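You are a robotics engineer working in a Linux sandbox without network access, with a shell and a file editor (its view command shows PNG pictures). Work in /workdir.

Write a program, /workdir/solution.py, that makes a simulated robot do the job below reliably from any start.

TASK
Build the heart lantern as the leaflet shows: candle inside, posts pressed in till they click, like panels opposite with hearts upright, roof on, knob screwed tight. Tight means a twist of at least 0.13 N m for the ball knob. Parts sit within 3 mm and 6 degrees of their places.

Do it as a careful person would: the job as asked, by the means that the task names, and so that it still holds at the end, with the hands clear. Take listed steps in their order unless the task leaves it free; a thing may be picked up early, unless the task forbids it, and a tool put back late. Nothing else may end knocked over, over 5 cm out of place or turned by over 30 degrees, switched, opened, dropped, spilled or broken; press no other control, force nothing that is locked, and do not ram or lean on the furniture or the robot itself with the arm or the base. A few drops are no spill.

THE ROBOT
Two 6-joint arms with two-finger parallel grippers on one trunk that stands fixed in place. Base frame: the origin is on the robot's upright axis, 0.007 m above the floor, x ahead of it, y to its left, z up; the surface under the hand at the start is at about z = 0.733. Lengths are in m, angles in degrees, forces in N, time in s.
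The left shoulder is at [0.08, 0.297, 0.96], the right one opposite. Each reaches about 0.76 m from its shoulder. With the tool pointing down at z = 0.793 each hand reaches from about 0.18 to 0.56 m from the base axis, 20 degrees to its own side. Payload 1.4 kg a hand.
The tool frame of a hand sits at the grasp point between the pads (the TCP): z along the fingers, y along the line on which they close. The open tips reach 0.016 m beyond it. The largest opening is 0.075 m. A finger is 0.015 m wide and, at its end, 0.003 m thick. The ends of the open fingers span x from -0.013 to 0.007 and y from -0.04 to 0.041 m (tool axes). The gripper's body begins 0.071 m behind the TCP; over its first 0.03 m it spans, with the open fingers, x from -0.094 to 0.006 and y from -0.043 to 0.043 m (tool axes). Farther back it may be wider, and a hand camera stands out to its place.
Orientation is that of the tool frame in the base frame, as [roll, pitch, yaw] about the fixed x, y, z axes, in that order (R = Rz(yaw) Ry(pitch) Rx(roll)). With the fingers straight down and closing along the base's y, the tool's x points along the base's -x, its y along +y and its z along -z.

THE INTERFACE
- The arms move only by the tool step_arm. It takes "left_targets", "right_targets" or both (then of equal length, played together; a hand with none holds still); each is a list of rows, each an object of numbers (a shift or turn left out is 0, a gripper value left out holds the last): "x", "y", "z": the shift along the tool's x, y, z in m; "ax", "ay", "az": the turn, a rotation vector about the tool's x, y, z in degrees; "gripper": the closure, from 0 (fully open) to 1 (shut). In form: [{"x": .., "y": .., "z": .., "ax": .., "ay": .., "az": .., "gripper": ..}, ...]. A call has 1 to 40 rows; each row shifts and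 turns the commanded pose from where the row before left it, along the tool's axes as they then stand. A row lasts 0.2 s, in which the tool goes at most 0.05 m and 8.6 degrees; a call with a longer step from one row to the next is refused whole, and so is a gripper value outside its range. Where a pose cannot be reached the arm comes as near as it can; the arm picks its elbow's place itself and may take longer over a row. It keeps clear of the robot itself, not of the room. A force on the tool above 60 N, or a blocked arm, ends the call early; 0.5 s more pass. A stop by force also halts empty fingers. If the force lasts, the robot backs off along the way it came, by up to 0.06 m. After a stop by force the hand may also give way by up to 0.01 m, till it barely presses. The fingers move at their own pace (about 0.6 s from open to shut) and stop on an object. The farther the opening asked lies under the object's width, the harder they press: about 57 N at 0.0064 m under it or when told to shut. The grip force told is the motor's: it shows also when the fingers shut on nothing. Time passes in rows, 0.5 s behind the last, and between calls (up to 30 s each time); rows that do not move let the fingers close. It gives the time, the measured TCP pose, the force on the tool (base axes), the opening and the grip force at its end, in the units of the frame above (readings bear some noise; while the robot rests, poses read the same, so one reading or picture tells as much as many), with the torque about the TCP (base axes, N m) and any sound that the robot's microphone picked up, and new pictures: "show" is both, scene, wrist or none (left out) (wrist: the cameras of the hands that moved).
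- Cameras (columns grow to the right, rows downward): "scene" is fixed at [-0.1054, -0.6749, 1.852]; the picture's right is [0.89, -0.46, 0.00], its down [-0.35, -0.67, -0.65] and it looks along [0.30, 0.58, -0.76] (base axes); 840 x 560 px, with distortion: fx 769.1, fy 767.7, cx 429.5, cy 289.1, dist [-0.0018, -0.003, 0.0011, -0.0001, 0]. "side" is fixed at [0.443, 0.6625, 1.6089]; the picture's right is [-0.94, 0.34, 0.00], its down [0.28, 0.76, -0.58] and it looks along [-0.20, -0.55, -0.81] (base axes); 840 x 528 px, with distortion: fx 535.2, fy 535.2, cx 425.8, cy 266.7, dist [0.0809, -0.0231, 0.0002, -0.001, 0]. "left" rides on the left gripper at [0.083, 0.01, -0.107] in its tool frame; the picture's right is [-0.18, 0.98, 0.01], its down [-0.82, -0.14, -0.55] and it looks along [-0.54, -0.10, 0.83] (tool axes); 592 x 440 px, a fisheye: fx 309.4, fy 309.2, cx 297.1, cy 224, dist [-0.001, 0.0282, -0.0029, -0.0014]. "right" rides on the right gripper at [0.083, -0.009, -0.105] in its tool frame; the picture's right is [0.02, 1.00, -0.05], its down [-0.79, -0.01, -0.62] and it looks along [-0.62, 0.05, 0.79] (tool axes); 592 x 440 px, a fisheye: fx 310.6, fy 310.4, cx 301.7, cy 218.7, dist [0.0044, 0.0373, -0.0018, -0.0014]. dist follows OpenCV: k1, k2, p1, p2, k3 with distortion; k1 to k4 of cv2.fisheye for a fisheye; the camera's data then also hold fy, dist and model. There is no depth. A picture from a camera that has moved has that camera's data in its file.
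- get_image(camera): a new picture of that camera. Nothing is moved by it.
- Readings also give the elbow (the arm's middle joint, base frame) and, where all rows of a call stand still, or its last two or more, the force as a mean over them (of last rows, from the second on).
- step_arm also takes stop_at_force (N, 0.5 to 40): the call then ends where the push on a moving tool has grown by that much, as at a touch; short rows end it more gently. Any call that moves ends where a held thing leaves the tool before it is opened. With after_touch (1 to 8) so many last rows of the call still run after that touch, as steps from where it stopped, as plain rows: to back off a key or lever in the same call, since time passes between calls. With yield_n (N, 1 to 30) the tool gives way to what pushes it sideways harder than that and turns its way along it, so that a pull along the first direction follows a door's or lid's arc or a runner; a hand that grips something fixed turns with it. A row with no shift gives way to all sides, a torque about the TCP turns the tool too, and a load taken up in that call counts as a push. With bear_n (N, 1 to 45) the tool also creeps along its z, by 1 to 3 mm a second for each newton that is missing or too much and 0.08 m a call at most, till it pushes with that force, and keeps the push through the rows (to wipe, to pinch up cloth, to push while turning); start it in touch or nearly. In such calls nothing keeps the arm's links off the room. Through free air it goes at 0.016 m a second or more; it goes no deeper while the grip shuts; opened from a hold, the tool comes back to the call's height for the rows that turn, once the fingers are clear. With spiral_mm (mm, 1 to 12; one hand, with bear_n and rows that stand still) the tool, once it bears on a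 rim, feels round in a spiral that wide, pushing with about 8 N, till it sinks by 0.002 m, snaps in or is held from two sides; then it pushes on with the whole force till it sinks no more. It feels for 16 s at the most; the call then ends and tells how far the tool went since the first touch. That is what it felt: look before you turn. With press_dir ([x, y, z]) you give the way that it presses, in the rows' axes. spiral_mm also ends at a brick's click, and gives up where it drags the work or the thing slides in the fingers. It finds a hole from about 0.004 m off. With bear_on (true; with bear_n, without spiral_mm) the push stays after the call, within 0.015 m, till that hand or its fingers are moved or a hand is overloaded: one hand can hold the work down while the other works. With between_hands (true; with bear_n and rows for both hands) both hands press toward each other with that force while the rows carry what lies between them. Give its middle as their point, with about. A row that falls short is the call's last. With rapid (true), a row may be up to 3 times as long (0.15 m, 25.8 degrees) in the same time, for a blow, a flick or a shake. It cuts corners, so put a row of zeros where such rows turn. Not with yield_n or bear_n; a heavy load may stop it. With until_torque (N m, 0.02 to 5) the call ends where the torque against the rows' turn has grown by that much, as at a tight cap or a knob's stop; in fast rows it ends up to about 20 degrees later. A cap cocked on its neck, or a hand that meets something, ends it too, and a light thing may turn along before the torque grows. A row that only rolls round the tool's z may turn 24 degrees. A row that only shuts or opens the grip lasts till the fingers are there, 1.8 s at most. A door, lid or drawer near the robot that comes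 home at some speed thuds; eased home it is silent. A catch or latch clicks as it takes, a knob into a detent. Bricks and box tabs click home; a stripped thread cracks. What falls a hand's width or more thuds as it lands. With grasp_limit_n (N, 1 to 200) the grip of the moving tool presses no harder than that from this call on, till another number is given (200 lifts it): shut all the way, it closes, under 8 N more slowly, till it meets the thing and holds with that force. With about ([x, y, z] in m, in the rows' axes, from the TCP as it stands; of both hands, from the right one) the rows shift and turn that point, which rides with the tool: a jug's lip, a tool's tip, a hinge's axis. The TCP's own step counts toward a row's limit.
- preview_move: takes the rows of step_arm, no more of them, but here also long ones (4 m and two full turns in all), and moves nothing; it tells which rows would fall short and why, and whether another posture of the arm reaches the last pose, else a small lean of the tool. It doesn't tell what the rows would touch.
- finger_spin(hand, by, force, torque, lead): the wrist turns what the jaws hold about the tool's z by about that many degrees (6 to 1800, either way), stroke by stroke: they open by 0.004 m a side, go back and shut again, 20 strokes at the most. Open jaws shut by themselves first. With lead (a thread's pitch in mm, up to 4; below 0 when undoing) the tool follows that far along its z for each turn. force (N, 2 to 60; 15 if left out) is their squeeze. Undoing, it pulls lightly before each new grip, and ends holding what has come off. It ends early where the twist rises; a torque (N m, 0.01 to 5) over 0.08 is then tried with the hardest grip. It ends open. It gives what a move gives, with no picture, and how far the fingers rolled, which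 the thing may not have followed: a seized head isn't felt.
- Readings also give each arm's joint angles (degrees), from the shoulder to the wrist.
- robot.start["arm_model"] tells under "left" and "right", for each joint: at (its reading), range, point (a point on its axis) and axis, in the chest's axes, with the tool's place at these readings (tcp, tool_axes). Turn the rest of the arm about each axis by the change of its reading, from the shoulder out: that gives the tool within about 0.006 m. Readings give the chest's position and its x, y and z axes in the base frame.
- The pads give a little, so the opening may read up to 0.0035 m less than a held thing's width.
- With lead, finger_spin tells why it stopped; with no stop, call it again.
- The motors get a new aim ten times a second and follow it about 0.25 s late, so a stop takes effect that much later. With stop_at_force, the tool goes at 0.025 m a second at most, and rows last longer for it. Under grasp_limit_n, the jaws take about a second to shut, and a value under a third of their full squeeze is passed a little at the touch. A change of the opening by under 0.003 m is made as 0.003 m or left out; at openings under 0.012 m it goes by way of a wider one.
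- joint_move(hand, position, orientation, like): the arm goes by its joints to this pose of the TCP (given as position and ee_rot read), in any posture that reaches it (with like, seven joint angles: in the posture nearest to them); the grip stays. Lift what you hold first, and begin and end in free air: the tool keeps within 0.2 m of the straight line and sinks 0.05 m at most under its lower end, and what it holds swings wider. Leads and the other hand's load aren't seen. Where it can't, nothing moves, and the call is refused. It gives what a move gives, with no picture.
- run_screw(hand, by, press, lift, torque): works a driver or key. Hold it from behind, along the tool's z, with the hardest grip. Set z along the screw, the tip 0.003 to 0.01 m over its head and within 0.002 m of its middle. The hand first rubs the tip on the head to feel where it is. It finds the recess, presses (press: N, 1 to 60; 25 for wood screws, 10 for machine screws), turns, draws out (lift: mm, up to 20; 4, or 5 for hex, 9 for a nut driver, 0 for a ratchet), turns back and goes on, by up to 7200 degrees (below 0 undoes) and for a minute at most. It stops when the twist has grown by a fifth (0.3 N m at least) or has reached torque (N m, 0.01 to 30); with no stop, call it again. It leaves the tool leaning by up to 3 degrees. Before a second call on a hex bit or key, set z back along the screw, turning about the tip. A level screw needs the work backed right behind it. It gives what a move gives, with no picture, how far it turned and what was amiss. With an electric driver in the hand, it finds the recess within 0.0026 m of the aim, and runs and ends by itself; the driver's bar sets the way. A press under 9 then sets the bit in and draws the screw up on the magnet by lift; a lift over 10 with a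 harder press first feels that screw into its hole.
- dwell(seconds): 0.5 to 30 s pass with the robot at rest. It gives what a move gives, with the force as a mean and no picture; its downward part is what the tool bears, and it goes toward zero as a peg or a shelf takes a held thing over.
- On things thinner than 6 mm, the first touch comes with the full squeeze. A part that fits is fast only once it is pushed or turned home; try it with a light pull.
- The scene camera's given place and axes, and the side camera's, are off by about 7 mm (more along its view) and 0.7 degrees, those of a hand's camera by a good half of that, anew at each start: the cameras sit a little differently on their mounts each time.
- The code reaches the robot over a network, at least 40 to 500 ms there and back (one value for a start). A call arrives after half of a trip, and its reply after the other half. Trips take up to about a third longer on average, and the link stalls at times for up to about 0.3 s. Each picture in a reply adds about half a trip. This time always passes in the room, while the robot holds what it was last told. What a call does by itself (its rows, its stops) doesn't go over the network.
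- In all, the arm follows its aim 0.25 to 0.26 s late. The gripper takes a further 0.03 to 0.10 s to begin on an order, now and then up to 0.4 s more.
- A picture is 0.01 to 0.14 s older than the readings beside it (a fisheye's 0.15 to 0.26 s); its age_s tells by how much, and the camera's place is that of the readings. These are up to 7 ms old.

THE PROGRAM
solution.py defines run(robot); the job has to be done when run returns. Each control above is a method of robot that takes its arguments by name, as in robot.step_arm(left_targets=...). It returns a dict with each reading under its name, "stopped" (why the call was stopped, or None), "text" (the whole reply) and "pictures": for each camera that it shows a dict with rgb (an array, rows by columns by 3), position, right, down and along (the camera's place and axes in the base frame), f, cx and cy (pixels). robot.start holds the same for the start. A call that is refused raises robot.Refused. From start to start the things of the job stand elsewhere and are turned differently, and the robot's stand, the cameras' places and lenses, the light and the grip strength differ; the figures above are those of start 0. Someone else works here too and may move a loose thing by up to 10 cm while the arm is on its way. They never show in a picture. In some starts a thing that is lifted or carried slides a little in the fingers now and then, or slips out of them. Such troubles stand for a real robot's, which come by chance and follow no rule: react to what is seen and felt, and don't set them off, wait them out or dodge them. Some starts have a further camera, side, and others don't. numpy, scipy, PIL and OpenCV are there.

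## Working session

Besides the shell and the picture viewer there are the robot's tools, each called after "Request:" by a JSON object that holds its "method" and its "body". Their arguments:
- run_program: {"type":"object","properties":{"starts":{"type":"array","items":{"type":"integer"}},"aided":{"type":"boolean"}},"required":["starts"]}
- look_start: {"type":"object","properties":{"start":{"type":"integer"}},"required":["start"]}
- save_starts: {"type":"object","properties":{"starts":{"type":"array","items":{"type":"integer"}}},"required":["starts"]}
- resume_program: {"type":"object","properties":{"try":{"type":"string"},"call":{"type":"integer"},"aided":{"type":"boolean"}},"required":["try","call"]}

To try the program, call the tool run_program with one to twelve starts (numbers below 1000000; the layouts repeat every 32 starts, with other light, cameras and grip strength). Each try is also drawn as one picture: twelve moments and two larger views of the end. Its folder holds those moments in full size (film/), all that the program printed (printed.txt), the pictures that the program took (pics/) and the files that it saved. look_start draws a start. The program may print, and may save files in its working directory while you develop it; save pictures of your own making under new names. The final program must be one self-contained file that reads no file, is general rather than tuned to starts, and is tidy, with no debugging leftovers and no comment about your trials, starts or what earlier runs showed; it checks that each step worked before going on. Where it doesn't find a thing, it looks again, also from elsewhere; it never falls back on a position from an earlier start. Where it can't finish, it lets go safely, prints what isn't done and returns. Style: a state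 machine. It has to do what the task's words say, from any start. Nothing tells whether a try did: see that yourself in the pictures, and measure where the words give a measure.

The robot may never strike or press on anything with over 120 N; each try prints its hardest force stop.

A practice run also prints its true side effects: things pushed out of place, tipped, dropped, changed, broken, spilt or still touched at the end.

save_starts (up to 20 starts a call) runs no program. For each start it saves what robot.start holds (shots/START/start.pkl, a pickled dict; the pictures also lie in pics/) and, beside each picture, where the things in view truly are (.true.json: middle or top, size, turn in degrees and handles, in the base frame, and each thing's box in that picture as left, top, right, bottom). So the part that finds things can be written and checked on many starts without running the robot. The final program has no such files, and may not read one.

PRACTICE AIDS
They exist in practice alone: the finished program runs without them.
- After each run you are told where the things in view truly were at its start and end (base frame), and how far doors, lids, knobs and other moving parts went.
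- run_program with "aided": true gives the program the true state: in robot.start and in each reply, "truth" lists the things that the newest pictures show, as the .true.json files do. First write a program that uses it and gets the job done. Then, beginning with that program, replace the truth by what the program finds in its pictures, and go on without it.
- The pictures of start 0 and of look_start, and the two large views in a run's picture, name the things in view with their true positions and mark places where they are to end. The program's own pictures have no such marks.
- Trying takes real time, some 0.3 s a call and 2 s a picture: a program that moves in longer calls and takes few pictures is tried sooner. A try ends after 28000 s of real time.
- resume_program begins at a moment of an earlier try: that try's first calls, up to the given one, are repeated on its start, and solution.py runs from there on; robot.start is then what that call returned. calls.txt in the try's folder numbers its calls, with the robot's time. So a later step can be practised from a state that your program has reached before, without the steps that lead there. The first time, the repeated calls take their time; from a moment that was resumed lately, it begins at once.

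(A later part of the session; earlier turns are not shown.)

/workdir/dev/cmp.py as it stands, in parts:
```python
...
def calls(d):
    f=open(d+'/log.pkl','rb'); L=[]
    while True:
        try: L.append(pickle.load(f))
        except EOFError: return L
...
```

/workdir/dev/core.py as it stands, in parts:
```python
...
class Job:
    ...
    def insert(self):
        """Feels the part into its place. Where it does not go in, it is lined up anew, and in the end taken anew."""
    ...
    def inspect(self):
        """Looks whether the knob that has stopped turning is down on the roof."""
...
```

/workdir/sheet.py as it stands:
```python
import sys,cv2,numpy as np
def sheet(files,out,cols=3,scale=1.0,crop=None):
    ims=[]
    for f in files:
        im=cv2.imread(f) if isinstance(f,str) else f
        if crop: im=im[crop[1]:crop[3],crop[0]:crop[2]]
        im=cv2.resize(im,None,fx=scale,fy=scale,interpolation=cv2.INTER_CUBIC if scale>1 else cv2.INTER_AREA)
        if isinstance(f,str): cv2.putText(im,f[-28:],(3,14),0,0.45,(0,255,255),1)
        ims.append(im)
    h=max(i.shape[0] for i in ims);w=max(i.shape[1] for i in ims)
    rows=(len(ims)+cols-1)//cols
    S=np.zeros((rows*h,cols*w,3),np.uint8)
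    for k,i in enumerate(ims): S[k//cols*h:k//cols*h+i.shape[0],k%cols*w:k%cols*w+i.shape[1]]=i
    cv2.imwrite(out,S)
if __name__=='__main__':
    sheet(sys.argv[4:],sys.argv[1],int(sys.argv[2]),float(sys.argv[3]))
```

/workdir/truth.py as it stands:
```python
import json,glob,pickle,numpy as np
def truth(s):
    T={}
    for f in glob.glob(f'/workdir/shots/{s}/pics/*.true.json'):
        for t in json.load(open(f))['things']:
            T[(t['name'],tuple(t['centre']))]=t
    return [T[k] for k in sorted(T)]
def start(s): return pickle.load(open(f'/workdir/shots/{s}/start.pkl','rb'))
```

```bash
cd /workdir && export OMP_NUM_THREADS=1 OPENBLAS_NUM_THREADS=1 && awk '$1>=125 && $1<=150' runs/040_start2046/dbg.txt | cut -c1-260; python3 - <<'E'
import sys; sys.path.insert(0,'/workdir/dev')
from cmp import *
L=calls('runs/040_start2046')
for i in range(136,146):
    n,k,r=L[i]
    if n!='get_image':
        h='right'
        print(i,n,len(k.get(h+'_targets',[])),r['time_s'],r[h+'_position'],r[h+'_ee_rot'],r[h+'_finger_gap'],r[h+'_finger_force'],r['stopped'])
print(L[143][2]['text'][:700])
E
grep -c "approach" runs/0{37,39,40}_start*/dbg.txt | sed 's/runs.//; s/.dbg.txt//' | tr '\n' ' '
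```

```text
125 STATE choose
125 PLAN post right seat 0 tilt 30 -0.06
125 STATE reach
130   look post rack [0.97 0] [-0.2 0.7 0 0 0 0.1] post [0.99 0] [-0.3 0.1 0 0 0 0.2] al [0.76 0.09] [0.79 0.15] 
130 STATE take
137   look post rack [0.95 0] [0.3 -0.4 0 0 0 -0.1] post [0.92 0] [0.1 0 0 0 0 0.2] al [0.76 0.17] [0.77 0.25] 
137    slip [0 -1.1 0.3 0 0 0.3]
138    gap 0.0189 19.6 55.2
142   look post rack [0.96 0] [-0.4 -0.5 0 0 0 -0.3] post [0.9 0] [-0.2 -1.1 -0.3 0.4 -0.1 -0.4] al [0.74 0.12] [0.77 0] 
142 STATE line_up
143 STOP stopped in row 20 (right hand): the held thing left the tool; the commanded pose is now the measured one
144 SETBACK the right arm was stopped: stopped in row 20 (right hand): the held thing left the tool; the commanded pose is now the measured one
144 STATE recover
145 DROPPED post 0.0
147 STATE survey
138 step_arm 3 303.9 [0.5918, -0.3049, 0.8702] [178.6, 29.7, -172.9] 0.0189 55.2 None
139 step_arm 13 307.3 [0.5915, -0.3063, 0.9001] [178.6, 29.7, -172.9] 0.0189 55.4 None
140 dwell 0 308.6 [0.5918, -0.3054, 0.9002] [178.7, 29.7, -172.8] 0.0189 54.7 None
143 step_arm 21 315.2 [0.4699, 0.0409, 0.9214] [175.6, 30.1, 173.5] 0.0 42.2 stopped in row 20 (right hand): the held thing left the tool; the commanded pose is now the measured one
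144 joint_move 0 316.2 [0.4694, 0.0412, 0.9211] [175.6, 30.1, 173.6] 0.0 42.3 None
145 step_arm 0 317.9 [0.4694, 0.0412, 0.9212] [175.6, 30.1, 173.6] 0.0 42.8 None
time_s: 315.2
left_position: [0.2648, 0.427, 1.0199]
left_ee_rot: [178.7, 16.3, -152.5]
left_wrist_force: [0.1, 0.0, 0.6]
left_moment: [0.02, -0.05, 0.03]
left_finger_gap: 0.0587
left_finger_force: 0.1
left_joint angles: [-30.9, -11.6, 0.0, 105.3, 69.9, 90.4, -3.3]
left_elbow: [0.032, 0.283, 1.2192]
right_position: [0.4699, 0.0409, 0.9214]
right_ee_rot: [175.6, 30.1, 173.5]
right_wrist_force: [1.6, 0.2, 0.5]
right_moment: [-0.03, -0.01, 0.01]
right_finger_gap: 0.0
right_finger_force: 42.2
right_joint angles: [42.5, 46.3, 0.0, 54.7, 54.8, 109.1, 43.7]
right_elbow: [0.2151, -0.157, 1.1421]
right joints allow a turn about the tool's z of: [70.0, -170.0]
chest position: [-0.0001, 0.0001, 0.96]
c
037_start1049:0 037_start1051:2 037_start1053:0 037_start1054:0 037_start1065:0 037_start1070:0 037_start1071:0 037_start1073:0 037_start1075:0 037_start1076:0 037_start1093:4 037_start1095:1 039_start2020:0 039_start2028:0 039_start2029:0 039_start2030:0 039_start2031:0 039_start2032:0 039_start2033:0 039_start2034:0 039_start2035:0 039_start2036:1 039_start2037:0 039_start2038:0 040_start2032:105 040_start2039:0 040_start2040:0 040_start2041:0 040_start2042:1 040_start2043:0 040_start2044:0 040_start2045:0 040_start2046:0 040_start2047:0 040_start2064:1 040_start2068:1 
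```

```bash
cd /workdir && cat src/30_shapes.py
```

```text
# ---------------------------------------------------------------- shapes

SIDES = ((X, Y), (Y, -X), (-X, -Y), (-Y, X))
# The kit's measures in mm; each kit is some percent larger or smaller as a whole.
BASE_HALF, BASE_TOP, RING_RADIUS, RING_TOP, SOCKET_SPAN = 68, 24, 27, 31, 50
TENON, POST_TOP, PANEL_TOP, KNOB_MIDDLE = 12, 132, 117, 12.65
SKIRT, ROOF_TOP, THREAD_TOP, STUD_TOP = 10, 61.5, 67.8, 72


def compass(count):
    return turned(Z, np.arange(count) * 360 / count)[:, :3, 0]


class Shape:
    """What a kind of part looks like, in mm about the middle of its foot.

    edges: rows of point, direction, the normals of two faces, radius and straightness;
        with a radius, the edge is the outline of a cylinder (straight) or a ball about the point.
    patches: for each colour, rows of point and normal.
    core: points that show a colour however the part is turned.
    period: the least turn that leaves it looking the same (0 if it is round).
    weight: in N; wobble: by how many degrees it may lean where it stands.
    """

    def __init__(self, name, period, pad=0, weight=0.2, wobble=0.0):
        self.name, self.period, self.pad, self.weight, self.wobble = name, period, pad, weight, wobble
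        self.edges, self.patches, self.core, self.solids = np.zeros((0, 14)), {}, [], []

    def edge(self, point, direction, face, other_face, radius=0, straight=0):
        self.edges = np.vstack([self.edges, np.r_[point, direction, face, other_face, radius, straight]])

    def line(self, start, end, face, other_face, count):
        for point in np.linspace(start, end, count + 2)[1:-1]:
            self.edge(point, unit(end - start), face, other_face)

    def circle(self, radius, z, face, count, rim=False):
        for out in compass(count):
            self.edge(out * radius + Z * z, np.cross(Z, out), face, out if rim else face)

    def block(self, half_x, half_y, low, high, counts, middle=(0, 0, 0)):
        half = np.array([half_x, half_y, 0])
        for (out, along), count in zip(SIDES, counts[1::-1] * 2):
            first, second = middle + (out - along) * half, middle + (out + along) * half
            self.line(first + Z * high, second + Z * high, Z, out, count)
            self.line(first + Z * low, second + Z * low, -Z, out, count // 2)
            self.line(second + Z * low, second + Z * high, out, along, counts[2])
        self.solids.append((middle - half + Z * low, middle + half + Z * high))

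    def patch(self, colour, points, normals):
        rows = np.hstack(np.broadcast_arrays(np.atleast_2d(points), normals))
        self.patches[colour] = np.vstack([self.patches.get(colour, np.zeros((0, 6))), rows])

    def include(self, other, frame):
        ways = rotate(frame, other.edges[:, 3:12].reshape(-1, 3)).reshape(-1, 9)
        self.edges = np.r_[self.edges, np.c_[carry(frame, other.edges[:, :3]), ways, other.edges[:, 12:]]]
        for colour, rows in other.patches.items():
            self.patch(colour, carry(frame, rows[:, :3]), rotate(frame, rows[:, 3:]))
        self.period = 360


def base_shape():
    shape = Shape("base", 90, weight=3.1)
    shape.block(BASE_HALF, BASE_HALF, 0, BASE_TOP, (22, 22, 3))
    for out, along in SIDES:
        socket = (out + along) * SOCKET_SPAN + Z * BASE_TOP
        for u, v in SIDES:
            shape.line(socket + (u - v) * 6.5, socket + (u + v) * 6.5, Z, Z, 2)
        shape.patch("wood", [out * 63 + along * k + Z * BASE_TOP for k in (-30, 0, 30, 63)], Z)
    shape.circle(RING_RADIUS - 3, RING_TOP, Z, 24)
    shape.circle(RING_RADIUS, RING_TOP, Z, 24)
    shape.patch("brass", compass(8) * (RING_RADIUS - 1.5) + Z * RING_TOP, Z)
    shape.core = [("wood", out * 56 + Z * BASE_TOP) for out in compass(8)] + [("wood", Z * BASE_TOP)]
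    return shape


def candle_shape():
    shape = Shape("candle", 0, pad=6, weight=0.6, wobble=0.1)
    shape.circle(22, 56.2, Z, 36, rim=True)
    shape.circle(22, 0, -Z, 36, rim=True)
    for z, way in grid(np.linspace(6, 50, 10), (1, -1)):
        shape.edge(Z * z, Z * way, Z, Z, 22, 1)
    shape.patch("cream", compass(8) * 17 + Z * 56, Z)
    for z in (14, 42):
        shape.patch("cream", compass(8) * 22 + Z * z, compass(8))
    shape.core = [("cream", Z * z) for z in (10, 25)] + [("cream", out * 15 + Z * 48) for out in compass(4)]
    shape.solids = [((-15.5, -15.5, 1), (15.5, 15.5, 55)), ((-3, -3, 55), (3, 3, 78))]
    return shape


def post_shape():
    shape = Shape("post", 90, wobble=0.1)
    low, top = Z * TENON, Z * POST_TOP
    for out, along in SIDES:
        shape.line((out + along) * 10 + low, (out + along) * 10 + top, out, along, 14)
        shape.line(out * 4.8 - along * 3 + top, out * 4.8 + along * 3 + top, Z, Z, 1)
        for way in (along, -along):
            lip, corner = out * 10 + way * 3, (out + way) * 10
            shape.line(lip + low, lip + top, out, out, 7)
            shape.line(lip + top, corner + top, Z, out, 2)
            shape.line(lip + low, corner + low, -Z, out, 2)
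            shape.line(lip + top, lip - out * 5.2 + top, Z, Z, 1)
            shape.patch("wood", [out * 10 + way * 6 + Z * z for z in (20, 75, 127)], out)
        shape.patch("wood", (out + along) * 6 + top, Z)
    shape.core = [("wood", Z * z) for z in (25, 60, 95, 125)]
    shape.solids = [((-10, -10, TENON), (10, 10, POST_TOP)), ((-6, -6, 0), (6, 6, TENON))]
    return shape


def panel_shape(colour, hearts):
    """hearts: the x and z of each cut-out's tip, and its half width."""
    shape = Shape(colour + " panel", 180, wobble=0.5)
    shape.block(44, 2, 0, PANEL_TOP, (18, 1, 14))
    for face in (Y, -Y):
        for x, z, half in hearts:
            t = np.outer(np.linspace(0.8, 2.3, half // 4), (1, -1)).reshape(-1, 1) + (0, 0.01)
            height = 17 + 13 * np.cos(t) - 5 * np.cos(2 * t) - 2 * np.cos(3 * t) - np.cos(4 * t)
            curve = np.stack([x + half * np.sin(t) ** 3, 0 * t, z + half * height / 16], -1) + face * 2
            for point, further in curve:
                shape.edge(point, unit(further - point), face, face)
        shape.patch(colour, np.r_[grid((-36, -12, 12, 36), (0,), (110,)), grid((-36, 36), (0,), (28, 62)),
                                  grid((-24, 0, 24), (0,), (100,))] + face * 2, face)
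    shape.patch("wood", grid((-36, -18, 0, 18, 36), (0,), (PANEL_TOP,)), Z)
    shape.core = [("edge", Z * PANEL_TOP), (colour, Z * 106)]
    return shape


def roof_shape():
    shape = Shape("roof", 90, weight=2.1, wobble=1)
    shape.block(70.8, 70.8, SKIRT, 15, (22, 22, 0))
    shape.block(18, 18, 39.7, ROOF_TOP, (6, 6, 3))
    for out, along in SIDES:
        slope = unit(out + 2 * Z)
        shape.line((out - along) * 66, (out + along) * 66, -Z, out, 10)
        shape.line((out - along) * 65 + Z * 15, (out + along) * 65 + Z * 15, slope, slope, 14)
        shape.patch("slate", [out * 52 + along * k + Z * 22 for k in (-40, 0, 40)], slope)
        shape.patch("wood", [out * 68 + along * k + Z * 15 for k in (-35, 35)], Z)
        shape.patch("wood", (out + along) * 11 + Z * ROOF_TOP, Z)
        shape.core += [("slate", out * 48 + Z * 24), ("wood", out * 11 + Z * 58)]
    shape.solids += [((-half, -half, 15), (half, half, 15 + (65 - half) * 0.52)) for half in (30, 42, 54)]
    shape.solids += [((-66, -66, 0), (66, 66, SKIRT)), ((-1.7, -1.7, ROOF_TOP), (1.7, 1.7, STUD_TOP))]
    for z, way in grid((64, 67, 70), (1, -1)):
        shape.edge(Z * z, Z * way, Z, Z, 2.5, 1)
    return shape


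def knob_shape():
    shape = Shape("knob", 0, pad=6)
    ways = unit(np.delete(grid(*[(-1, 0, 1)] * 3), 13, 0))
    for way in ways:
        shape.edge(Z * KNOB_MIDDLE, way, Z, Z, 15)
    shape.patch("red", ways * 12 + Z * KNOB_MIDDLE, ways)
    shape.core = [("red", Z * 9)]
    shape.solids = [((-8, -8, 5), (8, 8, 21))]
    return shape


def post_rack_shape():
    shape = Shape("post rack", 180)
    shape.block(115, 30, 0, 21, (26, 8, 2))
    shape.patch("pine", grid((-108, -60, 0, 60, 108), (-22, 22), (21,)), Z)
    shape.core = [("pine", out * 14 + Z * 21) for out in compass(4)]
    return shape


def panel_rack_shape():
    shape = Shape("panel rack", 180)
    shape.block(100, 55, 0, 8, (20, 12, 0))
    for slot, side in grid((-82.5, -27.5, 27.5, 82.5), (-8, 8)):
        for out in (X, -X):
            rib = X * (slot + side) + out * 5 + Z * 28
            shape.line(rib - Y * 55, rib + Y * 55, Z, out, 5)
        shape.patch("pine", grid((slot + side,), (-50, 50), (28,)), Z)
        shape.solids.append(((slot + side - 5, -55, 8), (slot + side + 5, 55, 28)))
    shape.core = [("pine", out * 50 + Z * 15) for out in compass(8)]
    return shape


def finger_shape():
    """The outline of the wide open fingers as their own camera sees it, in tool axes."""
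    shape = Shape("fingers", 0)
    far = np.c_[(-9.9, -13.4, -17.9, -21.9, -25.8, -29.6, -33.5, -37.4, -41.3), np.zeros(9),
                (11, 7, 2, -4, -10, -16, -22, -28, -34)]
    back = np.c_[np.full(13, 6), (3.1, 3.8, 4.7, 5.5, 6.4, 7.4, 9.7, 12.2, 14.7, 17.2, 19.7, 22.1, 23.2),
                 (12, 8, 3, -2, -7, -12, -18, -24, -30, -36, -42, -48, -54)]
    for outline, side in itertools.product((far, back), (1, -1)):
        points = (outline + Y * FULL_GAP / MM / 2) * (1, side, 1)
        for point, direction in zip(points, unit(np.gradient(points, axis=0))):
            shape.edge(point, direction, X, X)
    return shape


BASE, CANDLE, POST, ROOF, KNOB = base_shape(), candle_shape(), post_shape(), roof_shape(), knob_shape()
PINK_PANEL = panel_shape("pink", [(-18, 69, 14), (18, 69, 14), (0, 28.5, 14)])
GREY_PANEL = panel_shape("grey", [(0, 30.5, 28)])
PANELS = (PINK_PANEL, GREY_PANEL)
POST_RACK, PANEL_RACK, FINGERS = post_rack_shape(), panel_rack_shape(), finger_shape()
RACKS = {POST: POST_RACK, PINK_PANEL: PANEL_RACK, GREY_PANEL: PANEL_RACK}
CARRIERS = (BASE, POST_RACK, PANEL_RACK)
```

```bash
cd /workdir && cat src/50_world.py
```

```text
# ---------------------------------------------------------------- what is known

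KIT = (BASE, CANDLE, *[POST] * 4, *PANELS * 2, ROOF, KNOB, POST_RACK, PANEL_RACK)
TABLE = grid(np.arange(0.13, 0.76, 0.005), np.arange(-0.66, 0.66, 0.005), (0,))
PLATFORM = Box(pose(), (-0.1, -0.41, 0.79), (0.164, 0.41, 0.868))
TORSO = [Box(PLATFORM.frame, -PLATFORM.half, PLATFORM.half, pad=2 * MM),
         Box(pose(), (-0.11, -0.06, 0.8), (0.02, 0.06, 1.7)),
         *(Box(pose((0.08, y, 0)), (0, 0, 0.87), (0.015, 0, 1.06), pad=0.05) for y in (0.297, -0.297))]
ROUGH_LEVEL = 0.748
RECOGNISED = 0.35  # the least likeness of a part that is found
DOUBTFUL, CONFIRMED, SURE = 0.45, 0.55, 0.85  # shares of a part's edges that lie on edges in the pictures


class Part:
    """A thing of the kit. Its pose counts from its holder (an arm's tool, the base or a rack), if any."""

    def __init__(self, shape, columns):
        self.shape, self.columns = shape, columns
        self.forget()

    def forget(self):
        self.pose = self.holder = self.seat = None
        self.axis = Z  # the ball knob looks the same however it has rolled; this is its axis within its pose
        self.fast = self.shape not in (POST, KNOB)  # a post has yet to click, the knob to be tightened

    def clicked(self):
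        return self.shape is POST and self.fast


class Moment:
    """Pictures, and how both arms stood when they were taken."""

    def __init__(self, arms, pictures):
        self.pictures = pictures
        self.angles = {arm: arm.angles for arm in arms}
        self.gaps = {arm: arm.gap for arm in arms}
        self.play = {arm: np.zeros(6) for arm in arms}


class World:
    """One joint estimate of the kit's scale, the arms' errors and the parts' poses."""

    def __init__(self, arms):
        self.arms = arms
        count = len(ERROR_MEAN)
        self.columns = {arm: slice(1 + k * count, 1 + (k + 1) * count) for k, arm in enumerate(arms)}
        first = 1 + 2 * count
        self.parts = [Part(shape, slice(first + 6 * k, first + 6 * k + 6)) for k, shape in enumerate(KIT)]
        self.base = self.parts[0]
        self.scale = 1.0
        self.errors = {arm: ERROR_MEAN.copy() for arm in arms}
        self.first_doubt = np.diag(np.r_[0.06, ERROR_SIZE, ERROR_SIZE, np.full(6 * len(KIT), 0.01)] ** 2)
        self.doubt = self.first_doubt.copy()
        self.level = ROUGH_LEVEL
        self.board = None
        self.fences = []
        self.surveyed = False

    def known(self):
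        return [part for part in self.parts if part.pose is not None]

    def kind(self, *shapes):
        return [part for part in self.parts if part.shape in shapes]

    def rack(self, part):
        """The rack for this kind of part, if there is one and it has been found."""
        return next((rack for rack in self.known() if rack.shape is RACKS.get(part.shape)), None)

    def assembly(self, carrier):
        """The shape of a part together with all that stand on it."""
        shape = copy.deepcopy(carrier.shape)
        for part in self.known():
            if part.holder is carrier:
                shape.include(part.shape, part.pose / (1, 1, 1, self.scale * MM))
        return shape

    def locate(self, place):
        return place.frame if place.seat is None else self.base.pose @ place.frame

    def hand(self, arm, moment=None):
        angles, play = (moment.angles[arm], moment.play[arm]) if moment else (arm.angles, arm.play)
        return arm.true_pose(angles, self.errors[arm], play)

    def place(self, part, moment=None):
        if part.holder in self.arms:
            return self.hand(part.holder, moment) @ part.pose
        return part.holder.pose @ part.pose if part.holder else part.pose

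    def reading_for(self, arm, tool, rounds=3):
        """What the arm has to read for its tool to be truly there."""
        reading = tool
        for _ in range(rounds):
            angles = arm.solve(reading)[0]
            reading = tool @ inverse(arm.true_pose(angles, self.errors[arm], arm.play)) @ arm.forward(angles)
        return reading

    def load(self, arm):
        """The part that the arm holds, or None."""
        return next((part for part in self.parts if part.holder is arm), None)

    def command_for(self, arm, reading, force=0.0):
        """The command under which the soft arm carries its load at this reading and presses down with the force."""
        angles, part = arm.solve(reading)[0], self.load(arm)
        heights = arm.true_pose(angles[..., None, :] + np.eye(7, 6) * 0.01, self.errors[arm])[..., 2, 3]
        sag = (heights[..., 6:] - heights[..., :6]) / (0.01 * DEG) / STIFFNESS
        force = np.asarray(force)[..., None] - (part.shape.weight * self.scale ** 3 if part else 0)
        return reading @ inverse(arm.forward(angles)) @ arm.forward(angles + force * sag)

    def put(self, part, frame, steps, holder=None):
        """Takes a part to be at this pose, whatever was known of it."""
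        part.pose, part.holder = frame, holder
        self.doubt[part.columns] = self.doubt[:, part.columns] = 0
        self.loosen(part, steps)

    def loosen(self, part, steps):
        self.doubt[part.columns, part.columns] += steps @ steps.T + 1e-10 * np.eye(6)

    def part_boxes(self, part, frame):
        size = self.scale * MM
        return [Box(frame, *np.multiply(solid, size), part.shape.pad * size) for solid in part.shape.solids]

    def blockers(self, moment, but=None):
        boxes = [PLATFORM]
        for arm in self.arms:
            boxes += arm.boxes(moment.angles[arm], self.hand(arm, moment), moment.gaps[arm])
        for part in self.known():
            if but is None or but not in (part, part.holder):
                boxes += self.part_boxes(part, self.place(part, moment))
        return boxes

    def views(self, moments, but=None):
        """The moments' pictures, each with its camera's pose and the depth to all known things but one."""
        for moment in moments:
            boxes = self.blockers(moment, but)
            for picture in moment.pictures:
                picture.camera = self.hand(picture.arm, moment) @ picture.arm.mount
                picture.block(boxes)
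        return [picture for moment in moments for picture in moment.pictures]

    def fit(self, moments, reaches=(6, 4, 3, 2, 2), hints=None):
        """Updates the estimate so that the parts' edges fall on those in the pictures.

        Each round looks for edges within its reach, in pixels. With hints (for each picture,
        a pose in its camera's axes) the base is drawn toward those instead.
        Returns for each part the share of its visible edges that agree with the pictures (1 if it is hidden).
        """
        size = len(self.doubt)
        prior = block_diag(np.linalg.inv(self.doubt), np.diag(np.tile(JOINT_PLAY ** -2.0, 2 * len(moments))))
        plays = {key: slice(size + 6 * k, size + 6 * k + 6)
                 for k, key in enumerate(itertools.product(moments, self.arms))}
        moved = np.r_[np.zeros(size), np.concatenate([moment.play[arm] for moment, arm in plays])]
        for reach in reaches:
            curvature, pull = prior.copy(), -prior @ moved
            hits = {part: [] for part in self.parts}
            for moment in moments:
                holders = {arm: self.hand_rates(arm, moment, plays[moment, arm], len(moved)) for arm in self.arms}
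                holders[None] = pose(), 0
                holders.update({part: (part.pose, lever(part.pose[:3, 3]) @ np.eye(len(moved))[part.columns])
                                for part in self.known() if part.shape in CARRIERS})
                for part, rates, misses, weights, chain, agree in self.evidence(moment, holders, reach, hints):
                    curvature += chain.T @ (rates.T * weights @ rates) @ chain
                    pull += chain.T @ (rates.T @ (weights * misses))
                    hits[part].extend(agree)
            step = np.linalg.solve(curvature, pull)
            moved += step
            self.scale += step[0]
            for arm in self.arms:
                self.errors[arm] = self.errors[arm] + step[self.columns[arm]]
            for part in self.known():
                part.pose = nudged(part.pose, step[part.columns])
            for (moment, arm), columns in plays.items():
                moment.play[arm] = moved[columns].copy()
        self.doubt = np.linalg.inv(curvature)[:size, :size]
        self.doubt = (self.doubt + self.doubt.T) / 2
        for part in self.parts:
            if part.holder in hits:
                hits[part.holder] += hits[part]
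        self.hits = hits
        return {part: np.mean(agree) if len(agree) >= 10 else 1 for part, agree in hits.items()}

    def hand_rates(self, arm, moment, play_columns, width):
        """The hand's pose, and its step about the base frame's origin for each unknown."""
        trials = self.errors[arm] + np.r_[np.zeros((1, len(ERROR_MEAN))), np.eye(len(ERROR_MEAN)) * 1e-5]
        tools = arm.true_pose(moment.angles[arm], trials, moment.play[arm])
        rates = np.zeros((6, width))
        rates[:, self.columns[arm]] = lever(tools[0, :3, 3]) @ offset(tools[0], tools[1:]).T / 1e-5
        rates[:, play_columns] = rates[:, self.columns[arm]][:, :6]
        return tools[0], rates

    def visible(self, moment, picture):
        """For each part in sight: which of its edges show, and their points and directions in the camera's axes."""
        camera, lens, parts = self.hand(picture.arm, moment) @ picture.arm.mount, picture.lens, self.known()
        outlines = [outline(part.shape.edges, self.scale, inverse(camera) @ self.place(part, moment)) for part in parts]
        points = np.concatenate([points for points, _, _ in outlines])
        free = free_depth(self.blockers(moment), camera[:3, 3], rotate(camera, unit(points))) > length(points) - 2 * MM
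        free &= lens.shows(points, lens.pixels(points))
        free = np.split(free, np.cumsum([len(part.shape.edges) for part in parts]))
        for part, (points, directions, facing), seen in zip(parts, outlines, free):
            seen = seen & facing
            if seen.sum() >= 6:
                yield part, seen, points[seen].astype(float), directions[seen]

    def align(self, moment):
        """Tries each arm's joints a little off their readings, till its picture roughly fits what is on the table."""
        for picture in moment.pictures:
            arm, plays = picture.arm, moment.play[picture.arm][None]
            camera = self.hand(arm, moment) @ arm.mount
            edges = np.vstack([np.zeros((0, 6))] + [np.c_[carry(camera, points), rotate(camera, directions)]
                                                    for part, _, points, directions in self.visible(moment, picture)
                                                    if part.holder not in self.arms])
            if len(edges) < 40:
                continue
            edges = np.float32(edges[::len(edges) // 200 + 1])
            for count in range(5):
                jitter = RANDOM.standard_normal((150, 6)) * 0.35 * 0.65 ** count
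                plays = np.r_[plays, np.resize(plays, (150, 6)) + jitter]
                inward = np.float32(inverse(arm.true_pose(moment.angles[arm], self.errors[arm], plays) @ arm.mount))
                match, seen = picture.edge_match(carry(inward, edges[:, :3]), rotate(inward, edges[:, 3:]))
                scores = (match * seen).sum(1) / (seen.sum(1) + 1) - 0.1 * length(plays)
                plays = plays[np.argsort(-scores)[:8]]
            if scores.max() > 0.4:
                moment.play[arm] = plays[0]
            picture.aligned = scores.max(), length(plays[0])

    def evidence(self, moment, holders, reach, hints):
        """For each part in each picture: its edges' misses, and how they hang on the unknowns."""
        for picture in moment.pictures:
            tool, camera_rates = holders[picture.arm]
            camera, lens = tool @ picture.arm.mount, picture.lens
            for part, seen, points, directions in self.visible(moment, picture):
                parent, parent_rates = holders[part.holder]
                frame = parent @ part.pose
                pixels = lens.pixels(points)
                normals = unit(lens.pixels(points + directions * 1e-4) - pixels)[:, ::-1] * (-1, 1)
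                slopes = np.stack([((lens.pixels(points + axis * 1e-5) - pixels) * normals).sum(1) / 1e-5
                                   for axis in camera[:3, :3]], 1)
                if hints:
                    hinted = lens.pixels(outline(part.shape.edges, 1, hints[picture])[0][seen])
                    misses, contrast = ((hinted - pixels) * normals).sum(1), 4
                else:
                    misses, contrast = picture.nearest_edges(pixels, normals, reach)
                weights = (np.minimum(contrast / 10, 1) ** 2 / (1 + (4 * misses / reach) ** 2)
                           / (0.4 ** 2 + (0.4 * MM * length(slopes)) ** 2))
                arms = rotate(frame, part.shape.edges[seen, :3] * MM)
                growth = (carry(camera, points) - frame[:3, 3]) / self.scale
                rates = np.c_[slopes, np.cross(frame[:3, 3] + arms * self.scale, slopes), (growth * slopes).sum(1)]
                chain = np.r_[parent_rates - camera_rates, np.eye(1, camera_rates.shape[1])]
                chain[:6, part.columns] = lever(frame[:3, 3]) @ np.kron(np.eye(2), parent[:3, :3])
                agree = (np.abs(misses) < 0.6 + 0.2 * MM * length(slopes)) & (contrast > 2.5)
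                yield part, rates, misses, weights, chain, agree

    def saved(self, moment):
        return self.scale, dict(self.errors), self.doubt.copy(), dict(moment.play), [part.pose for part in self.parts]

    def restore(self, saved, moment):
        self.scale, self.errors, self.doubt, moment.play, poses = map(copy.copy, saved)
        for part, frame in zip(self.parts, poses):
            part.pose = frame

    def update(self, moment, watched):
        """Takes in new pictures; watched gives, for the parts that matter now, how they may have moved.

        Returns those of them that are not there.
        """
        for arm in self.arms:
            self.doubt[self.columns[arm], self.columns[arm]] += np.diag((0.01 * ERROR_SIZE) ** 2)
        for part in self.known():
            self.loosen(part, watched.get(part, spread((0.2, 0.2, 0.05), (0.01, 0.01, 0.1))))
        self.align(moment)
        before = self.saved(moment)
        agreement = self.fit([moment])
        missing = []
        for part, steps in watched.items():
            part.score = agreement[part], 0
            present = agreement[part] > SURE
            for width in (4, 12):
                if present:
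                    break
                frame, fitted = self.place(part, moment), self.saved(moment)
                parent = frame @ inverse(part.pose)
                other, score = search(self.assembly(part), self.scale, frame[None],
                                      width * np.kron(np.eye(2), parent[:3, :3]) @ steps,
                                      self.views([moment], but=part), rounds=6 + width // 3)
                self.restore(before, moment)
                part.pose = inverse(parent) @ other
                self.loosen(part, width / 2 * steps)
                jumped = self.saved(moment)
                second = self.fit([moment], (4, 3, 2, 2))
                part.score = agreement[part], second[part], score, width
                if second[part] > agreement[part] + 0.05:
                    before, agreement = jumped, second
                else:
                    self.restore(fitted, moment)
                present = agreement[part] > DOUBTFUL and (part.shape in CARRIERS or score > RECOGNISED - 0.1)
            if not present:
                missing.append(part)
        if missing:
            self.restore(before, moment)
        for arm in self.arms:
            arm.play = moment.play[arm]
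        if self.base.holder is None:
            self.level = self.base.pose[2, 3]
        return missing

    def calibrate(self, moments):
        """Finds the base in each picture by itself, and from that the arms' errors."""
        found = {}
        for moment in moments:
            picture, = self.views([moment])
            frame = detect(BASE, 1, TABLE + Z * self.level, [picture], tilt=1.5)[0]
            steps = spread(1.5, 1.5)
            steps[:3, 2] = (frame[:3, 3] - picture.camera[:3, 3]) * 0.04
            frame, score = search(BASE, 1, frame[None], steps, [picture])
            if score > RECOGNISED:
                found[moment] = frame
        if len(found) < 4:
            raise Setback("the base is not in sight")
        frames = np.array(list(found.values()))
        middle = frames[length(frames[:, None, :2, 3] - frames[:, :2, 3]).sum(1).argmin()]
        hints = {}
        for moment, frame in found.items():
            if length(frame[:2, 3] - middle[:2, 3]) < 0.08:
                frame = frame @ turned(Z, 90 * np.round((heading(middle) - heading(frame)) / 90))
                hints[moment.pictures[0]] = inverse(moment.pictures[0].camera) @ frame
        moments = [moment for moment in found if moment.pictures[0] in hints]
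        self.put(self.base, pose((*middle[:2, 3], self.level)) @ turned(Z, heading(middle)),
                 spread((40, 40, 10), (0, 0, 10)))
        doubt = self.doubt.copy()
        self.fit(moments, (400, 100, 30, 10, 10), hints)
        self.doubt = doubt.copy()
        self.fit(moments, (8, 5, 3, 2))
        self.doubt = doubt
        self.level = self.base.pose[2, 3]

    def confirm(self, moments):
        """Forgets the parts that new pictures do not show where they were."""
        for moment in moments:
            self.align(moment)
        for part in self.known():
            if part.holder is None:
                self.loosen(part, spread((2, 2, 0.3), (part.shape.wobble, part.shape.wobble, 1.5)))
        before = self.saved(moments[0])
        agreement = self.fit(moments)
        self.restore(before, moments[0])
        say('CONFIRM', *[f'{p.shape.name[:2]}{"*" * (p.holder is self.base)}{agreement[p] * 100:.0f}' for p in self.known()])
        if self.base.pose is None or (agreement[self.base] < DOUBTFUL and self.base.holder is None):
            self.find_base(moments)
            agreement.update({part: 1 for part in self.parts if part.holder is self.base})
        gone = [part for part in self.parts[1:] if part.holder not in self.arms
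                and agreement[part] < (CONFIRMED if part.seat is None else DOUBTFUL / 2)]
        for part in self.parts:
            if part in gone or part.holder in gone:
                part.forget()

    def find_base(self, moments):
        """Finds the base anew, with all that is built on it."""
        base, shape = self.base, self.assembly(self.base)
        pictures = self.views(moments, but=base)
        found = [detect(shape, self.scale, TABLE + Z * self.level, pictures)]
        if base.pose is not None:
            frame, score = search(shape, self.scale, base.pose[None], spread((8, 8, 1), (0, 0, 4)), pictures, rounds=9)
            found.append((frame, score + 0.02))
        frame, score = max(found, key=lambda pair: pair[1])
        say('BASE', [round(s, 2) for f, s in found], base.pose is not None and mmdeg(offset(base.pose, frame)))
        self.put(base, frame, spread(3, (0.1, 0.1, 2)))

    def find_on_base(self, part, moments, places):
        """Looks for a part in these places and on its way down into them."""
        seeds = np.concatenate([raised(self.locate(place), np.arange(0, place.depth + 6 * MM, 3 * MM))
                                for place in places])
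        turns = part.shape is not KNOB
        frame, score = search(part.shape, self.scale, seeds, spread(2, 3 * turns), self.views(moments))
        say('ONBASE', round(score, 2))
        if score > RECOGNISED:
            self.put(part, inverse(self.base.pose) @ frame, spread(2, 2 * turns), self.base)

    def find(self, part, moments, spots):
        """Looks for a part that stands loose on one of the spots."""
        spots = spots + Z * (self.level + 8 * MM * (part.shape in RACKS))
        others = [self.part_boxes(other, self.place(other))[0] for other in self.known()
                  if {part.shape, other.shape}.isdisjoint(RACKS.values())]
        for box in others:
            spots = spots[box.distance(spots + Z * 10 * MM) > 8 * MM]
        frame, score = detect(part.shape, self.scale, spots, self.views(moments))
        part.score = score
        foot = frame[None, :3, 3] + Z * 10 * MM
        if score > RECOGNISED - 0.1 * (part.shape in CARRIERS) and all(box.distance(foot) > 3 * MM for box in others):
            tilt = 2.5 * part.shape.wobble
            self.put(part, frame, spread(4, (tilt, tilt, 4)))

    def find_hole(self, knob, moments):
        """Takes the held knob's axis from where its hole is seen, or else from where it may be hidden."""
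        votes = 0.01 * WAYS[:, :3, 2] @ knob.axis
        for moment in moments:
            for picture in self.views([moment], but=knob):
                frame, score = search(KNOB, self.scale, self.place(knob, moment)[None], spread(3, 0), [picture])
                votes += hole_votes(self.scale, frame, picture) * (score > RECOGNISED)
                say('   ball', picture.arm.name, round(score, 2), mmdeg(offset(self.place(knob, moment), frame))[:3], hole_votes(self.scale, frame, picture).max().round(2))
        say('HOLE', knob.axis, WAYS[votes.argmax(), :3, 2], lean(WAYS[votes.argmax()]).round(), votes.max().round(2))
        knob.axis = WAYS[votes.argmax(), :3, 2]

    def find_board(self, moments):
        """The board that the kit lies on, as a flat box whose x points away from the robot."""
        blue = evidence_at("board", TABLE + Z * self.level, self.views(moments)) > 0.5
        mask = np.uint8(blue | (length(TABLE - self.place(self.base)[:3, 3] * (1, 1, 0)) < BASE_HALF * MM))
        mask = cv2.morphologyEx(mask.reshape(len(np.unique(TABLE[:, 0])), -1), cv2.MORPH_OPEN, np.ones((4, 4)))
        middle, size, angle = cv2.minAreaRect(np.float32(TABLE[mask.ravel() > 0, :2]))
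        quarters = round(angle / 90)
        half = np.r_[np.roll(size, quarters), 0] / 2
        self.board = Box(pose((*middle, self.level)) @ turned(Z, angle - 90 * quarters), -half, half)

    def find_loose(self, moments):
        """Finds the board and every part whose place is not known."""
        self.find_board(moments)
        near = TABLE[self.board.distance(TABLE + Z * self.level) < 0.04]
        for spots, part in itertools.product((near, TABLE), self.parts):
            if part.pose is None:
                self.find(part, moments, spots)
        self.fit(moments, (6, 5, 4, 3, 2, 2))
        loose = [part for part in self.known() if part.holder is None]
        far = max([self.board.half[0]] + [(self.board.inward @ part.pose)[0, 3] for part in loose]) + 0.06
        self.fences = [Box(self.board.frame @ pose(X * far) @ turned(Y, 36), (0, -0.6, 0), (0.3, 0.6, 0.33))]
        for part in loose:
            self.settle(part, part.pose)
        self.surveyed = True

    def settle(self, part, frame):
        """Takes a part to stand at this pose: on the table, or in its rack and then moving with that."""
        rack, tilt = self.rack(part), part.shape.wobble
        if rack and self.part_boxes(rack, rack.pose)[0].distance(frame[None, :3, 3]) < 4 * MM:
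            self.put(part, inverse(rack.pose) @ frame, spread(1, (tilt, tilt, 2)), rack)
        elif part.holder:
            self.put(part, frame, spread(1, (tilt, tilt, 1)))
        if part is self.base:
            self.level = frame[2, 3]


def calibrate_camera(arm, pictures):
    """Takes the camera's place on the hand, and its white balance, from the wide open fingers."""
    picture = Picture(arm, np.mean([picture.rgb for picture in pictures], 0).astype(np.uint8))
    steps = spread(3, 0.2, arm.mount[:3, 3])
    frame = search(FINGERS, 1, pose(grid(*[np.arange(-9, 10, 1.5) * MM] * 3)), steps / 4, [picture])[0]

    def pixels(numbers, ahead=0.0):
        points = (FINGERS.edges[:, :3] + FINGERS.edges[:, 3:6] * ahead) * MM
        return arm.lens.pixels(carry(inverse(arm.mount) @ nudged(pose(), steps @ numbers), points))

    numbers = np.linalg.solve(steps, offset(pose(), frame))
    for reach in (4, 3, 2, 2):
        here = pixels(numbers)
        normals = unit(pixels(numbers, 0.1) - here)[:, ::-1] * (-1, 1)
        misses, contrast = picture.nearest_edges(here, normals, reach)
        weights = 3 * np.minimum(contrast / 10, 1) ** 2 / (1 + (4 * misses / reach) ** 2)
        rates = np.array([((pixels(numbers + step) - here) * normals).sum(1) / 0.01 for step in np.eye(6) * 0.01])
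        numbers += np.linalg.solve(rates * weights @ rates.T + np.eye(6), rates @ (weights * misses) - numbers)
    arm.mount = inverse(nudged(pose(), steps @ numbers)) @ arm.mount
    backs = grid((8,), (-48, -45, -42, 42, 45, 48), np.arange(-54, -34, 3)) * MM
    arm.lens.white = np.median(picture.sample(picture.tint, carry(inverse(arm.mount), backs))[0], 0)[:2]
```

```bash
cd /workdir && cp -r src v/src_ctx8 2>/dev/null; cat > /tmp/e.py <<'E'
from ed import *
import inspect, ed
print(inspect.getsource(ed))
E
PYTHONPATH=dev python3 /tmp/e.py; grep -n "slacken" src/*.py
```

```text
import glob
def sub(old,new,count=1):
    hits=[(f,open(f).read()) for f in glob.glob('/workdir/src/*.py')]; hits=[(f,s) for f,s in hits if old in s]
    n=sum(s.count(old) for f,s in hits)
    if n==0 or (count and n!=count): print('!! matches',n,':',old[:80]); return
    for f,s in hits: open(f,'w').write(s.replace(old,new))
def span(first,last,new):
    """replaces from first up to (not including) last; last=None: to end of file"""
    hits=[(f,open(f).read()) for f in glob.glob('/workdir/src/*.py')]; hits=[(f,s) for f,s in hits if first in s]
    if len(hits)!=1 or hits[0][1].count(first)!=1: print('!! span',first[:80]); return
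    f,s=hits[0]; a=s.index(first); b=s.index(last,a+len(first)) if last else len(s); open(f,'w').write(s[:a]+new+s[b:])

src/60_motion.py:68:                self.slacken(arm)
src/60_motion.py:76:    def slacken(self, arm):
src/70_job.py:39:            self.mover.slacken(arm)
```

```bash
cd /workdir && sed -n 1,192p src/40_vision.py && cat src/10_geometry.py | grep -A2 "^def \|^class " | grep -v "^--" | grep "def \|\"\"\"" | cut -c1-150
```

```text
# ---------------------------------------------------------------- seeing

# Colours: log(red / green) and log(blue / green) after white balance, their spreads,
# and the least log brightness against the picture's usual one.
COLOURS = {"board": (-0.095, 0.09, 0.045, 0.04, -0.8), "wood": (0.31, -0.27, 0.11, 0.17, -3),
           "pine": (0.12, -0.22, 0.06, 0.09, -0.8), "cream": (0.02, -0.125, 0.07, 0.07, -0.4),
           "pink": (0.55, 0.17, 0.14, 0.12, -3), "grey": (0.07, -0.025, 0.08, 0.05, -0.9),
           "slate": (0, 0.045, 0.04, 0.04, -0.5), "red": (1.35, 0.2, 0.33, 0.4, -3),
           "brass": (0.23, -0.56, 0.1, 0.17, -0.6)}
WIDEST_VIEW = 58 * DEG
COARSE = 4
# Turns that spread the knob's axis evenly over all directions, the upright one first.
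WAYS = turned(Z, np.arange(3000) * 137.508) @ turned(Y, np.arccos(np.linspace(1, -1, 3000)) / DEG)


class Lens:
    """A hand camera's fisheye."""

    def __init__(self, camera):
        self.focal = np.float32([camera["f"], camera["fy"]])
        self.centre = np.float32([camera["cx"], camera["cy"]])
        self.bend = np.float32([*camera["dist"][::-1], 1])
        self.white = np.zeros(2)
        self.size = np.array(camera["rgb"].shape[1::-1])
        columns, rows = (np.arange(0, count, COARSE) + (COARSE - 1) / 2 for count in self.size)
        flat = (np.stack(np.meshgrid(columns, rows), -1) - self.centre) / self.focal
        angle = length(flat)
        for _ in range(8):
            angle = length(flat) / np.polyval(self.bend, angle ** 2)
        self.coarse_rays = np.dstack([unit(flat) * np.sin(angle)[..., None], np.cos(angle)])

    def pixels(self, points):
        """Where points given in the camera's axes appear."""
        radius = np.hypot(points[..., 0], points[..., 1]) + 1e-9
        angle = np.arctan2(radius, points[..., 2])
        gain = angle * np.polyval(self.bend, np.minimum(angle ** 2, 2.5)) / radius
        return points[..., :2] * gain[..., None] * self.focal + self.centre

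    def shows(self, points, pixels):
        column, row = pixels[..., 0], pixels[..., 1]
        return ((column > 4) & (column < self.size[0] - 5) & (row > 4) & (row < self.size[1] - 5)
                & (points[..., 2] > np.cos(WIDEST_VIEW) * length(points)))


class Picture:
    """A hand camera's picture. The World sets where it was taken from and what blocks its view."""

    def __init__(self, arm, rgb):
        self.arm, self.lens, self.rgb = arm, arm.lens, rgb
        self.camera = arm.mount
        self.depth = np.full(self.lens.coarse_rays.shape[:2], np.inf)
        soft = cv2.GaussianBlur(rgb.astype(np.float32), (0, 0), 1.1)
        dx, dy = cv2.Sobel(soft, -1, 1, 0) / 8, cv2.Sobel(soft, -1, 0, 1) / 8
        xx, yy, xy = (cv2.GaussianBlur(np.einsum("...i,...i", *pair), (0, 0), 0.8)
                      for pair in ((dx, dx), (dy, dy), (dx, dy)))
        noise = 4 + 4 * np.median(xx + yy)
        self.grain = (np.dstack([yy - xx, -2 * xy]) / (xx + yy + noise)[..., None] * 127).astype(np.int8)
        red, green, blue = cv2.split(np.log(soft + 4))
        self.tint = np.float16(np.dstack([red - green, blue - green, green - np.percentile(green[::4, ::4], 70)]))

    def block(self, boxes):
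        """Notes how far the camera sees in each direction before it meets one of the boxes."""
        eye, rays = self.camera[:3, 3], rotate(self.camera, self.lens.coarse_rays.reshape(-1, 3))
        depth = np.full(len(rays), np.inf)
        for box in boxes:
            toward = box.frame[:3, 3] - eye
            clear = toward @ toward - box.half @ box.half
            near = np.flatnonzero(rays @ toward > (np.sqrt(clear) if clear > 0 else -np.inf))
            depth[near] = np.minimum(depth[near], box.depth(eye, rays[near]))
        self.depth = depth.reshape(self.depth.shape)

    def sample(self, image, points):
        """The image's values at points in the camera's axes, their pixels, and how well each is in sight."""
        pixels = self.lens.pixels(points)
        seen = self.lens.shows(points, pixels)
        column, row = (((pixels[..., k] + 0.5) * seen).astype(np.intp) for k in (0, 1))
        distance = length(points)
        seen &= self.depth[row // COARSE, column // COARSE] > distance - 6 * MM
        return image[row, column].astype(np.float32), pixels, seen * np.minimum(0.3 / distance, 1) ** 2

    def colour_match(self, colour, points):
        tint, _, seen = self.sample(self.tint, points)
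        tint[..., :2] -= self.lens.white
        red, blue, red_spread, blue_spread, darkest = COLOURS[colour]
        miss = (((tint[..., 0] - red) / red_spread) ** 2 + ((tint[..., 1] - blue) / blue_spread) ** 2
                + (np.minimum(tint[..., 2] - darkest, 0) / 0.15) ** 2)
        return 1 / (1 + (miss / 3) ** 2), seen

    def edge_match(self, points, directions):
        grain, pixels, seen = self.sample(self.grain, points)
        u, v = np.moveaxis(unit(self.lens.pixels(points + directions * MM) - pixels), -1, 0)
        return (grain[..., 0] * (u * u - v * v) + grain[..., 1] * 2 * u * v) / 127, seen

    def nearest_edges(self, pixels, normals, reach):
        """How far along each normal the likeliest edge lies, in pixels, and its contrast."""
        steps = np.arange(-reach - 2, reach + 2.01, 0.5)
        across = pixels[:, None] + normals[:, None] * steps[:, None]
        along = (normals[:, ::-1] * (1, -1))[:, None]
        profile = np.mean([cv2.remap(self.rgb, (across + along * k).astype(np.float32), None, cv2.INTER_CUBIC,
                                     borderMode=cv2.BORDER_REPLICATE) for k in (-1.5, -0.5, 0.5, 1.5)], 0)
        kernel = np.array([[-0.4, -1, -0.9, 0, 0.9, 1, 0.4]]) / 4.1
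        contrast, slope = (length(cv2.filter2D(values, -1, kernel, borderType=cv2.BORDER_REPLICATE))
                           for values in (profile, (profile / 100) ** 2.2))
        before, here, after = slope[:, 2:-4], slope[:, 3:-3], slope[:, 4:-2]
        steps, contrast = steps[3:-3], contrast[:, 3:-3] * ((here >= before) & (here > after))
        best = np.arange(len(pixels)), (np.sqrt(contrast) * np.exp(-(steps / reach) ** 2)).argmax(1)
        between = (before[best] - after[best]) / (before[best] - 2 * here[best] + after[best] - 1e-9) / 4
        return steps[best[1]] + np.clip(between, -1, 1), contrast[best]


def outline(edges, scale, frames):
    """Edge points and directions of a shape posed in a camera's axes, and which of them face it."""
    edges, frames = edges.astype(np.float32), frames.astype(np.float32)
    size = np.float32(scale * MM)
    points, directions = carry(frames, edges[:, :3] * size), rotate(frames, edges[:, 3:6])
    eye = -np.einsum("...ij,...i", frames[..., :3, :3], frames[..., :3, 3])
    heights = [eye @ normals.T - (edges[:, :3] * normals).sum(1) * size for normals in (edges[:, 6:9], edges[:, 9:12])]
    facing = np.maximum(*heights) > 0.15 * length(points)
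    curved = edges[:, 12] > 0
    if curved.any():
        radius, middle, axis = edges[curved, 12] * size, points[..., curved, :], directions[..., curved, :]
        sideways = np.cross(axis, middle)
        distance = np.where(edges[curved, 13] > 0, length(sideways), length(middle))
        facing[..., curved] = length(sideways) > 1.5 * radius
        widening = np.maximum(1 - (radius / (distance + 1e-9)) ** 2, 0.1) ** -0.5
        points[..., curved, :] += unit(sideways) * (radius * widening)[..., None]
    return points, directions, facing


def likeness(shape, scale, frames, pictures, thin=1):
    """For each pose, from 0 to 1: how well the pictures show the shape's edges and colours there."""
    sums = np.zeros((2, 2, len(frames)))
    for picture in pictures:
        local = (inverse(picture.camera) @ frames).astype(np.float32)
        points, directions, facing = outline(shape.edges[::thin], scale, local)
        match, seen = picture.edge_match(points, directions)
        sums[0] += (match * seen * facing).sum(1) * thin, (seen * facing).sum(1) * thin
        for colour, patches in shape.patches.items():
            points = carry(local, np.float32(patches[:, :3] * scale * MM))
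            match, seen = picture.colour_match(colour, points)
            seen *= (rotate(local, np.float32(patches[:, 3:])) * unit(points)).sum(-1) < -0.15
            sums[1] += (match * seen).sum(1), seen.sum(1)
    doubt = np.sqrt(len(pictures)) / 2
    edges, colours = sums[0, 0] / (sums[0, 1] + 4 * doubt), sums[1, 0] / (sums[1, 1] + doubt)
    return (edges + 0.25) * (colours + 0.25) / 1.25 ** 2


def search(shape, scale, seeds, steps, pictures, rounds=7):
    """The likeliest pose near the seeds and its likeness; steps is the spread of the first round."""
    frames, thin = seeds, 1 + 2 * (len(shape.edges) > 100)
    for count in range(rounds):
        best = frames[np.argsort(-likeness(shape, scale, frames, pictures, thin))[:max(24 >> count, 4)]]
        jitter = RANDOM.standard_normal((240, 6)) @ steps.T * 0.7 ** count
        frames = np.r_[best, nudged(np.resize(best, (240, 4, 4)), jitter)]
    scores = likeness(shape, scale, frames, pictures)
    return frames[scores.argmax()], scores.max()


def evidence_at(feature, points, pictures):
    """For each point, the share of the pictures that show a colour there, or one level "edge"."""
    total = count = 0
    for picture in pictures:
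        inward = inverse(picture.camera)
        local = np.float32(carry(inward, points))[:, None]
        if feature == "edge":
            match, seen = picture.edge_match(local, np.float32(rotate(inward, compass(20)[:10])))
        else:
            match, seen = picture.colour_match(feature, local)
        total, count = total + match * seen, count + seen
    return (total / (count + 0.2 * np.sqrt(len(pictures)))).max(1)


def detect(shape, scale, spots, pictures, tilt=0.0):
    """The likeliest pose of a shape that stands on one of the spots, and its likeness."""
    shares = 1
    for count, (feature, point) in enumerate(shape.core, 1):
        shares = shares * (0.3 + evidence_at(feature, spots + point * scale * MM, pictures))
        keep = np.argsort(-shares)[:200 if count == len(shape.core) else 6000]
        spots, shares = spots[keep], shares[keep]
    seeds = (pose(spots)[:, None] @ turned(Z, np.arange(0, shape.period or 1, 10))).reshape(-1, 4, 4)
    return search(shape, scale, seeds, spread((3, 3, 2), (tilt, tilt, 4)), pictures)


def hole_votes(scale, frame, picture):
    """For each of WAYS: how clearly the picture shows the knob's dark hole there (below 0: shows none there)."""
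    local = inverse(picture.camera) @ frame @ pose(Z * KNOB_MIDDLE * scale * MM) @ WAYS
    marks = (np.r_[compass(4) * 1.8, compass(8) * 6] - Z * KNOB_MIDDLE) * scale * MM
    tint, _, seen = picture.sample(picture.tint, np.float32(carry(local, marks)))
    red = tint[..., 0] + tint[..., 2]
    contrast = red[:, 4:].min(1) - red[:, :4].mean(1)
    facing = local[:, :3, 2] @ unit(local[0, :3, 3])
    return seen.min(1) * np.clip(4 * facing - 1.2, 0, 1) * (np.clip(contrast, 0, 0.8) - 0.1)
def length(vectors):
def unit(vectors):
def pose(place=(0, 0, 0), turn=(0, 0, 0)):
    """The pose with this origin and this rotation vector."""
def turned(axis, degrees):
def raised(frame, height):
def inverse(frame):
def rotate(frame, vectors):
def carry(frame, points):
    """Points (rows) of a frame, seen from that frame's parent."""
def nudged(frame, step):
    """The frame shifted by step[:3] and turned about its origin by step[3:], both in its parent's axes."""
def offset(start, end):
    """The step that nudges start to end."""
def lever(pivot):
    """The matrix that makes a step about the origin out of a step about the pivot."""
def spread(shift_mm, turn_degrees, pivot=(0, 0, 0)):
    """The matrix that makes likely steps out of six standard normal numbers."""
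def pointing(yaw, tilt):
    """A tool that points down, leans by tilt toward the heading yaw, and closes level."""
def heading(frame):
def lean(frame):
def grid(*axes):
    """All combinations of the given values, one to a row."""
    """A solid that hides things and is in the way; pad rounds it off outward."""
def free_depth(boxes, eye, rays):
```

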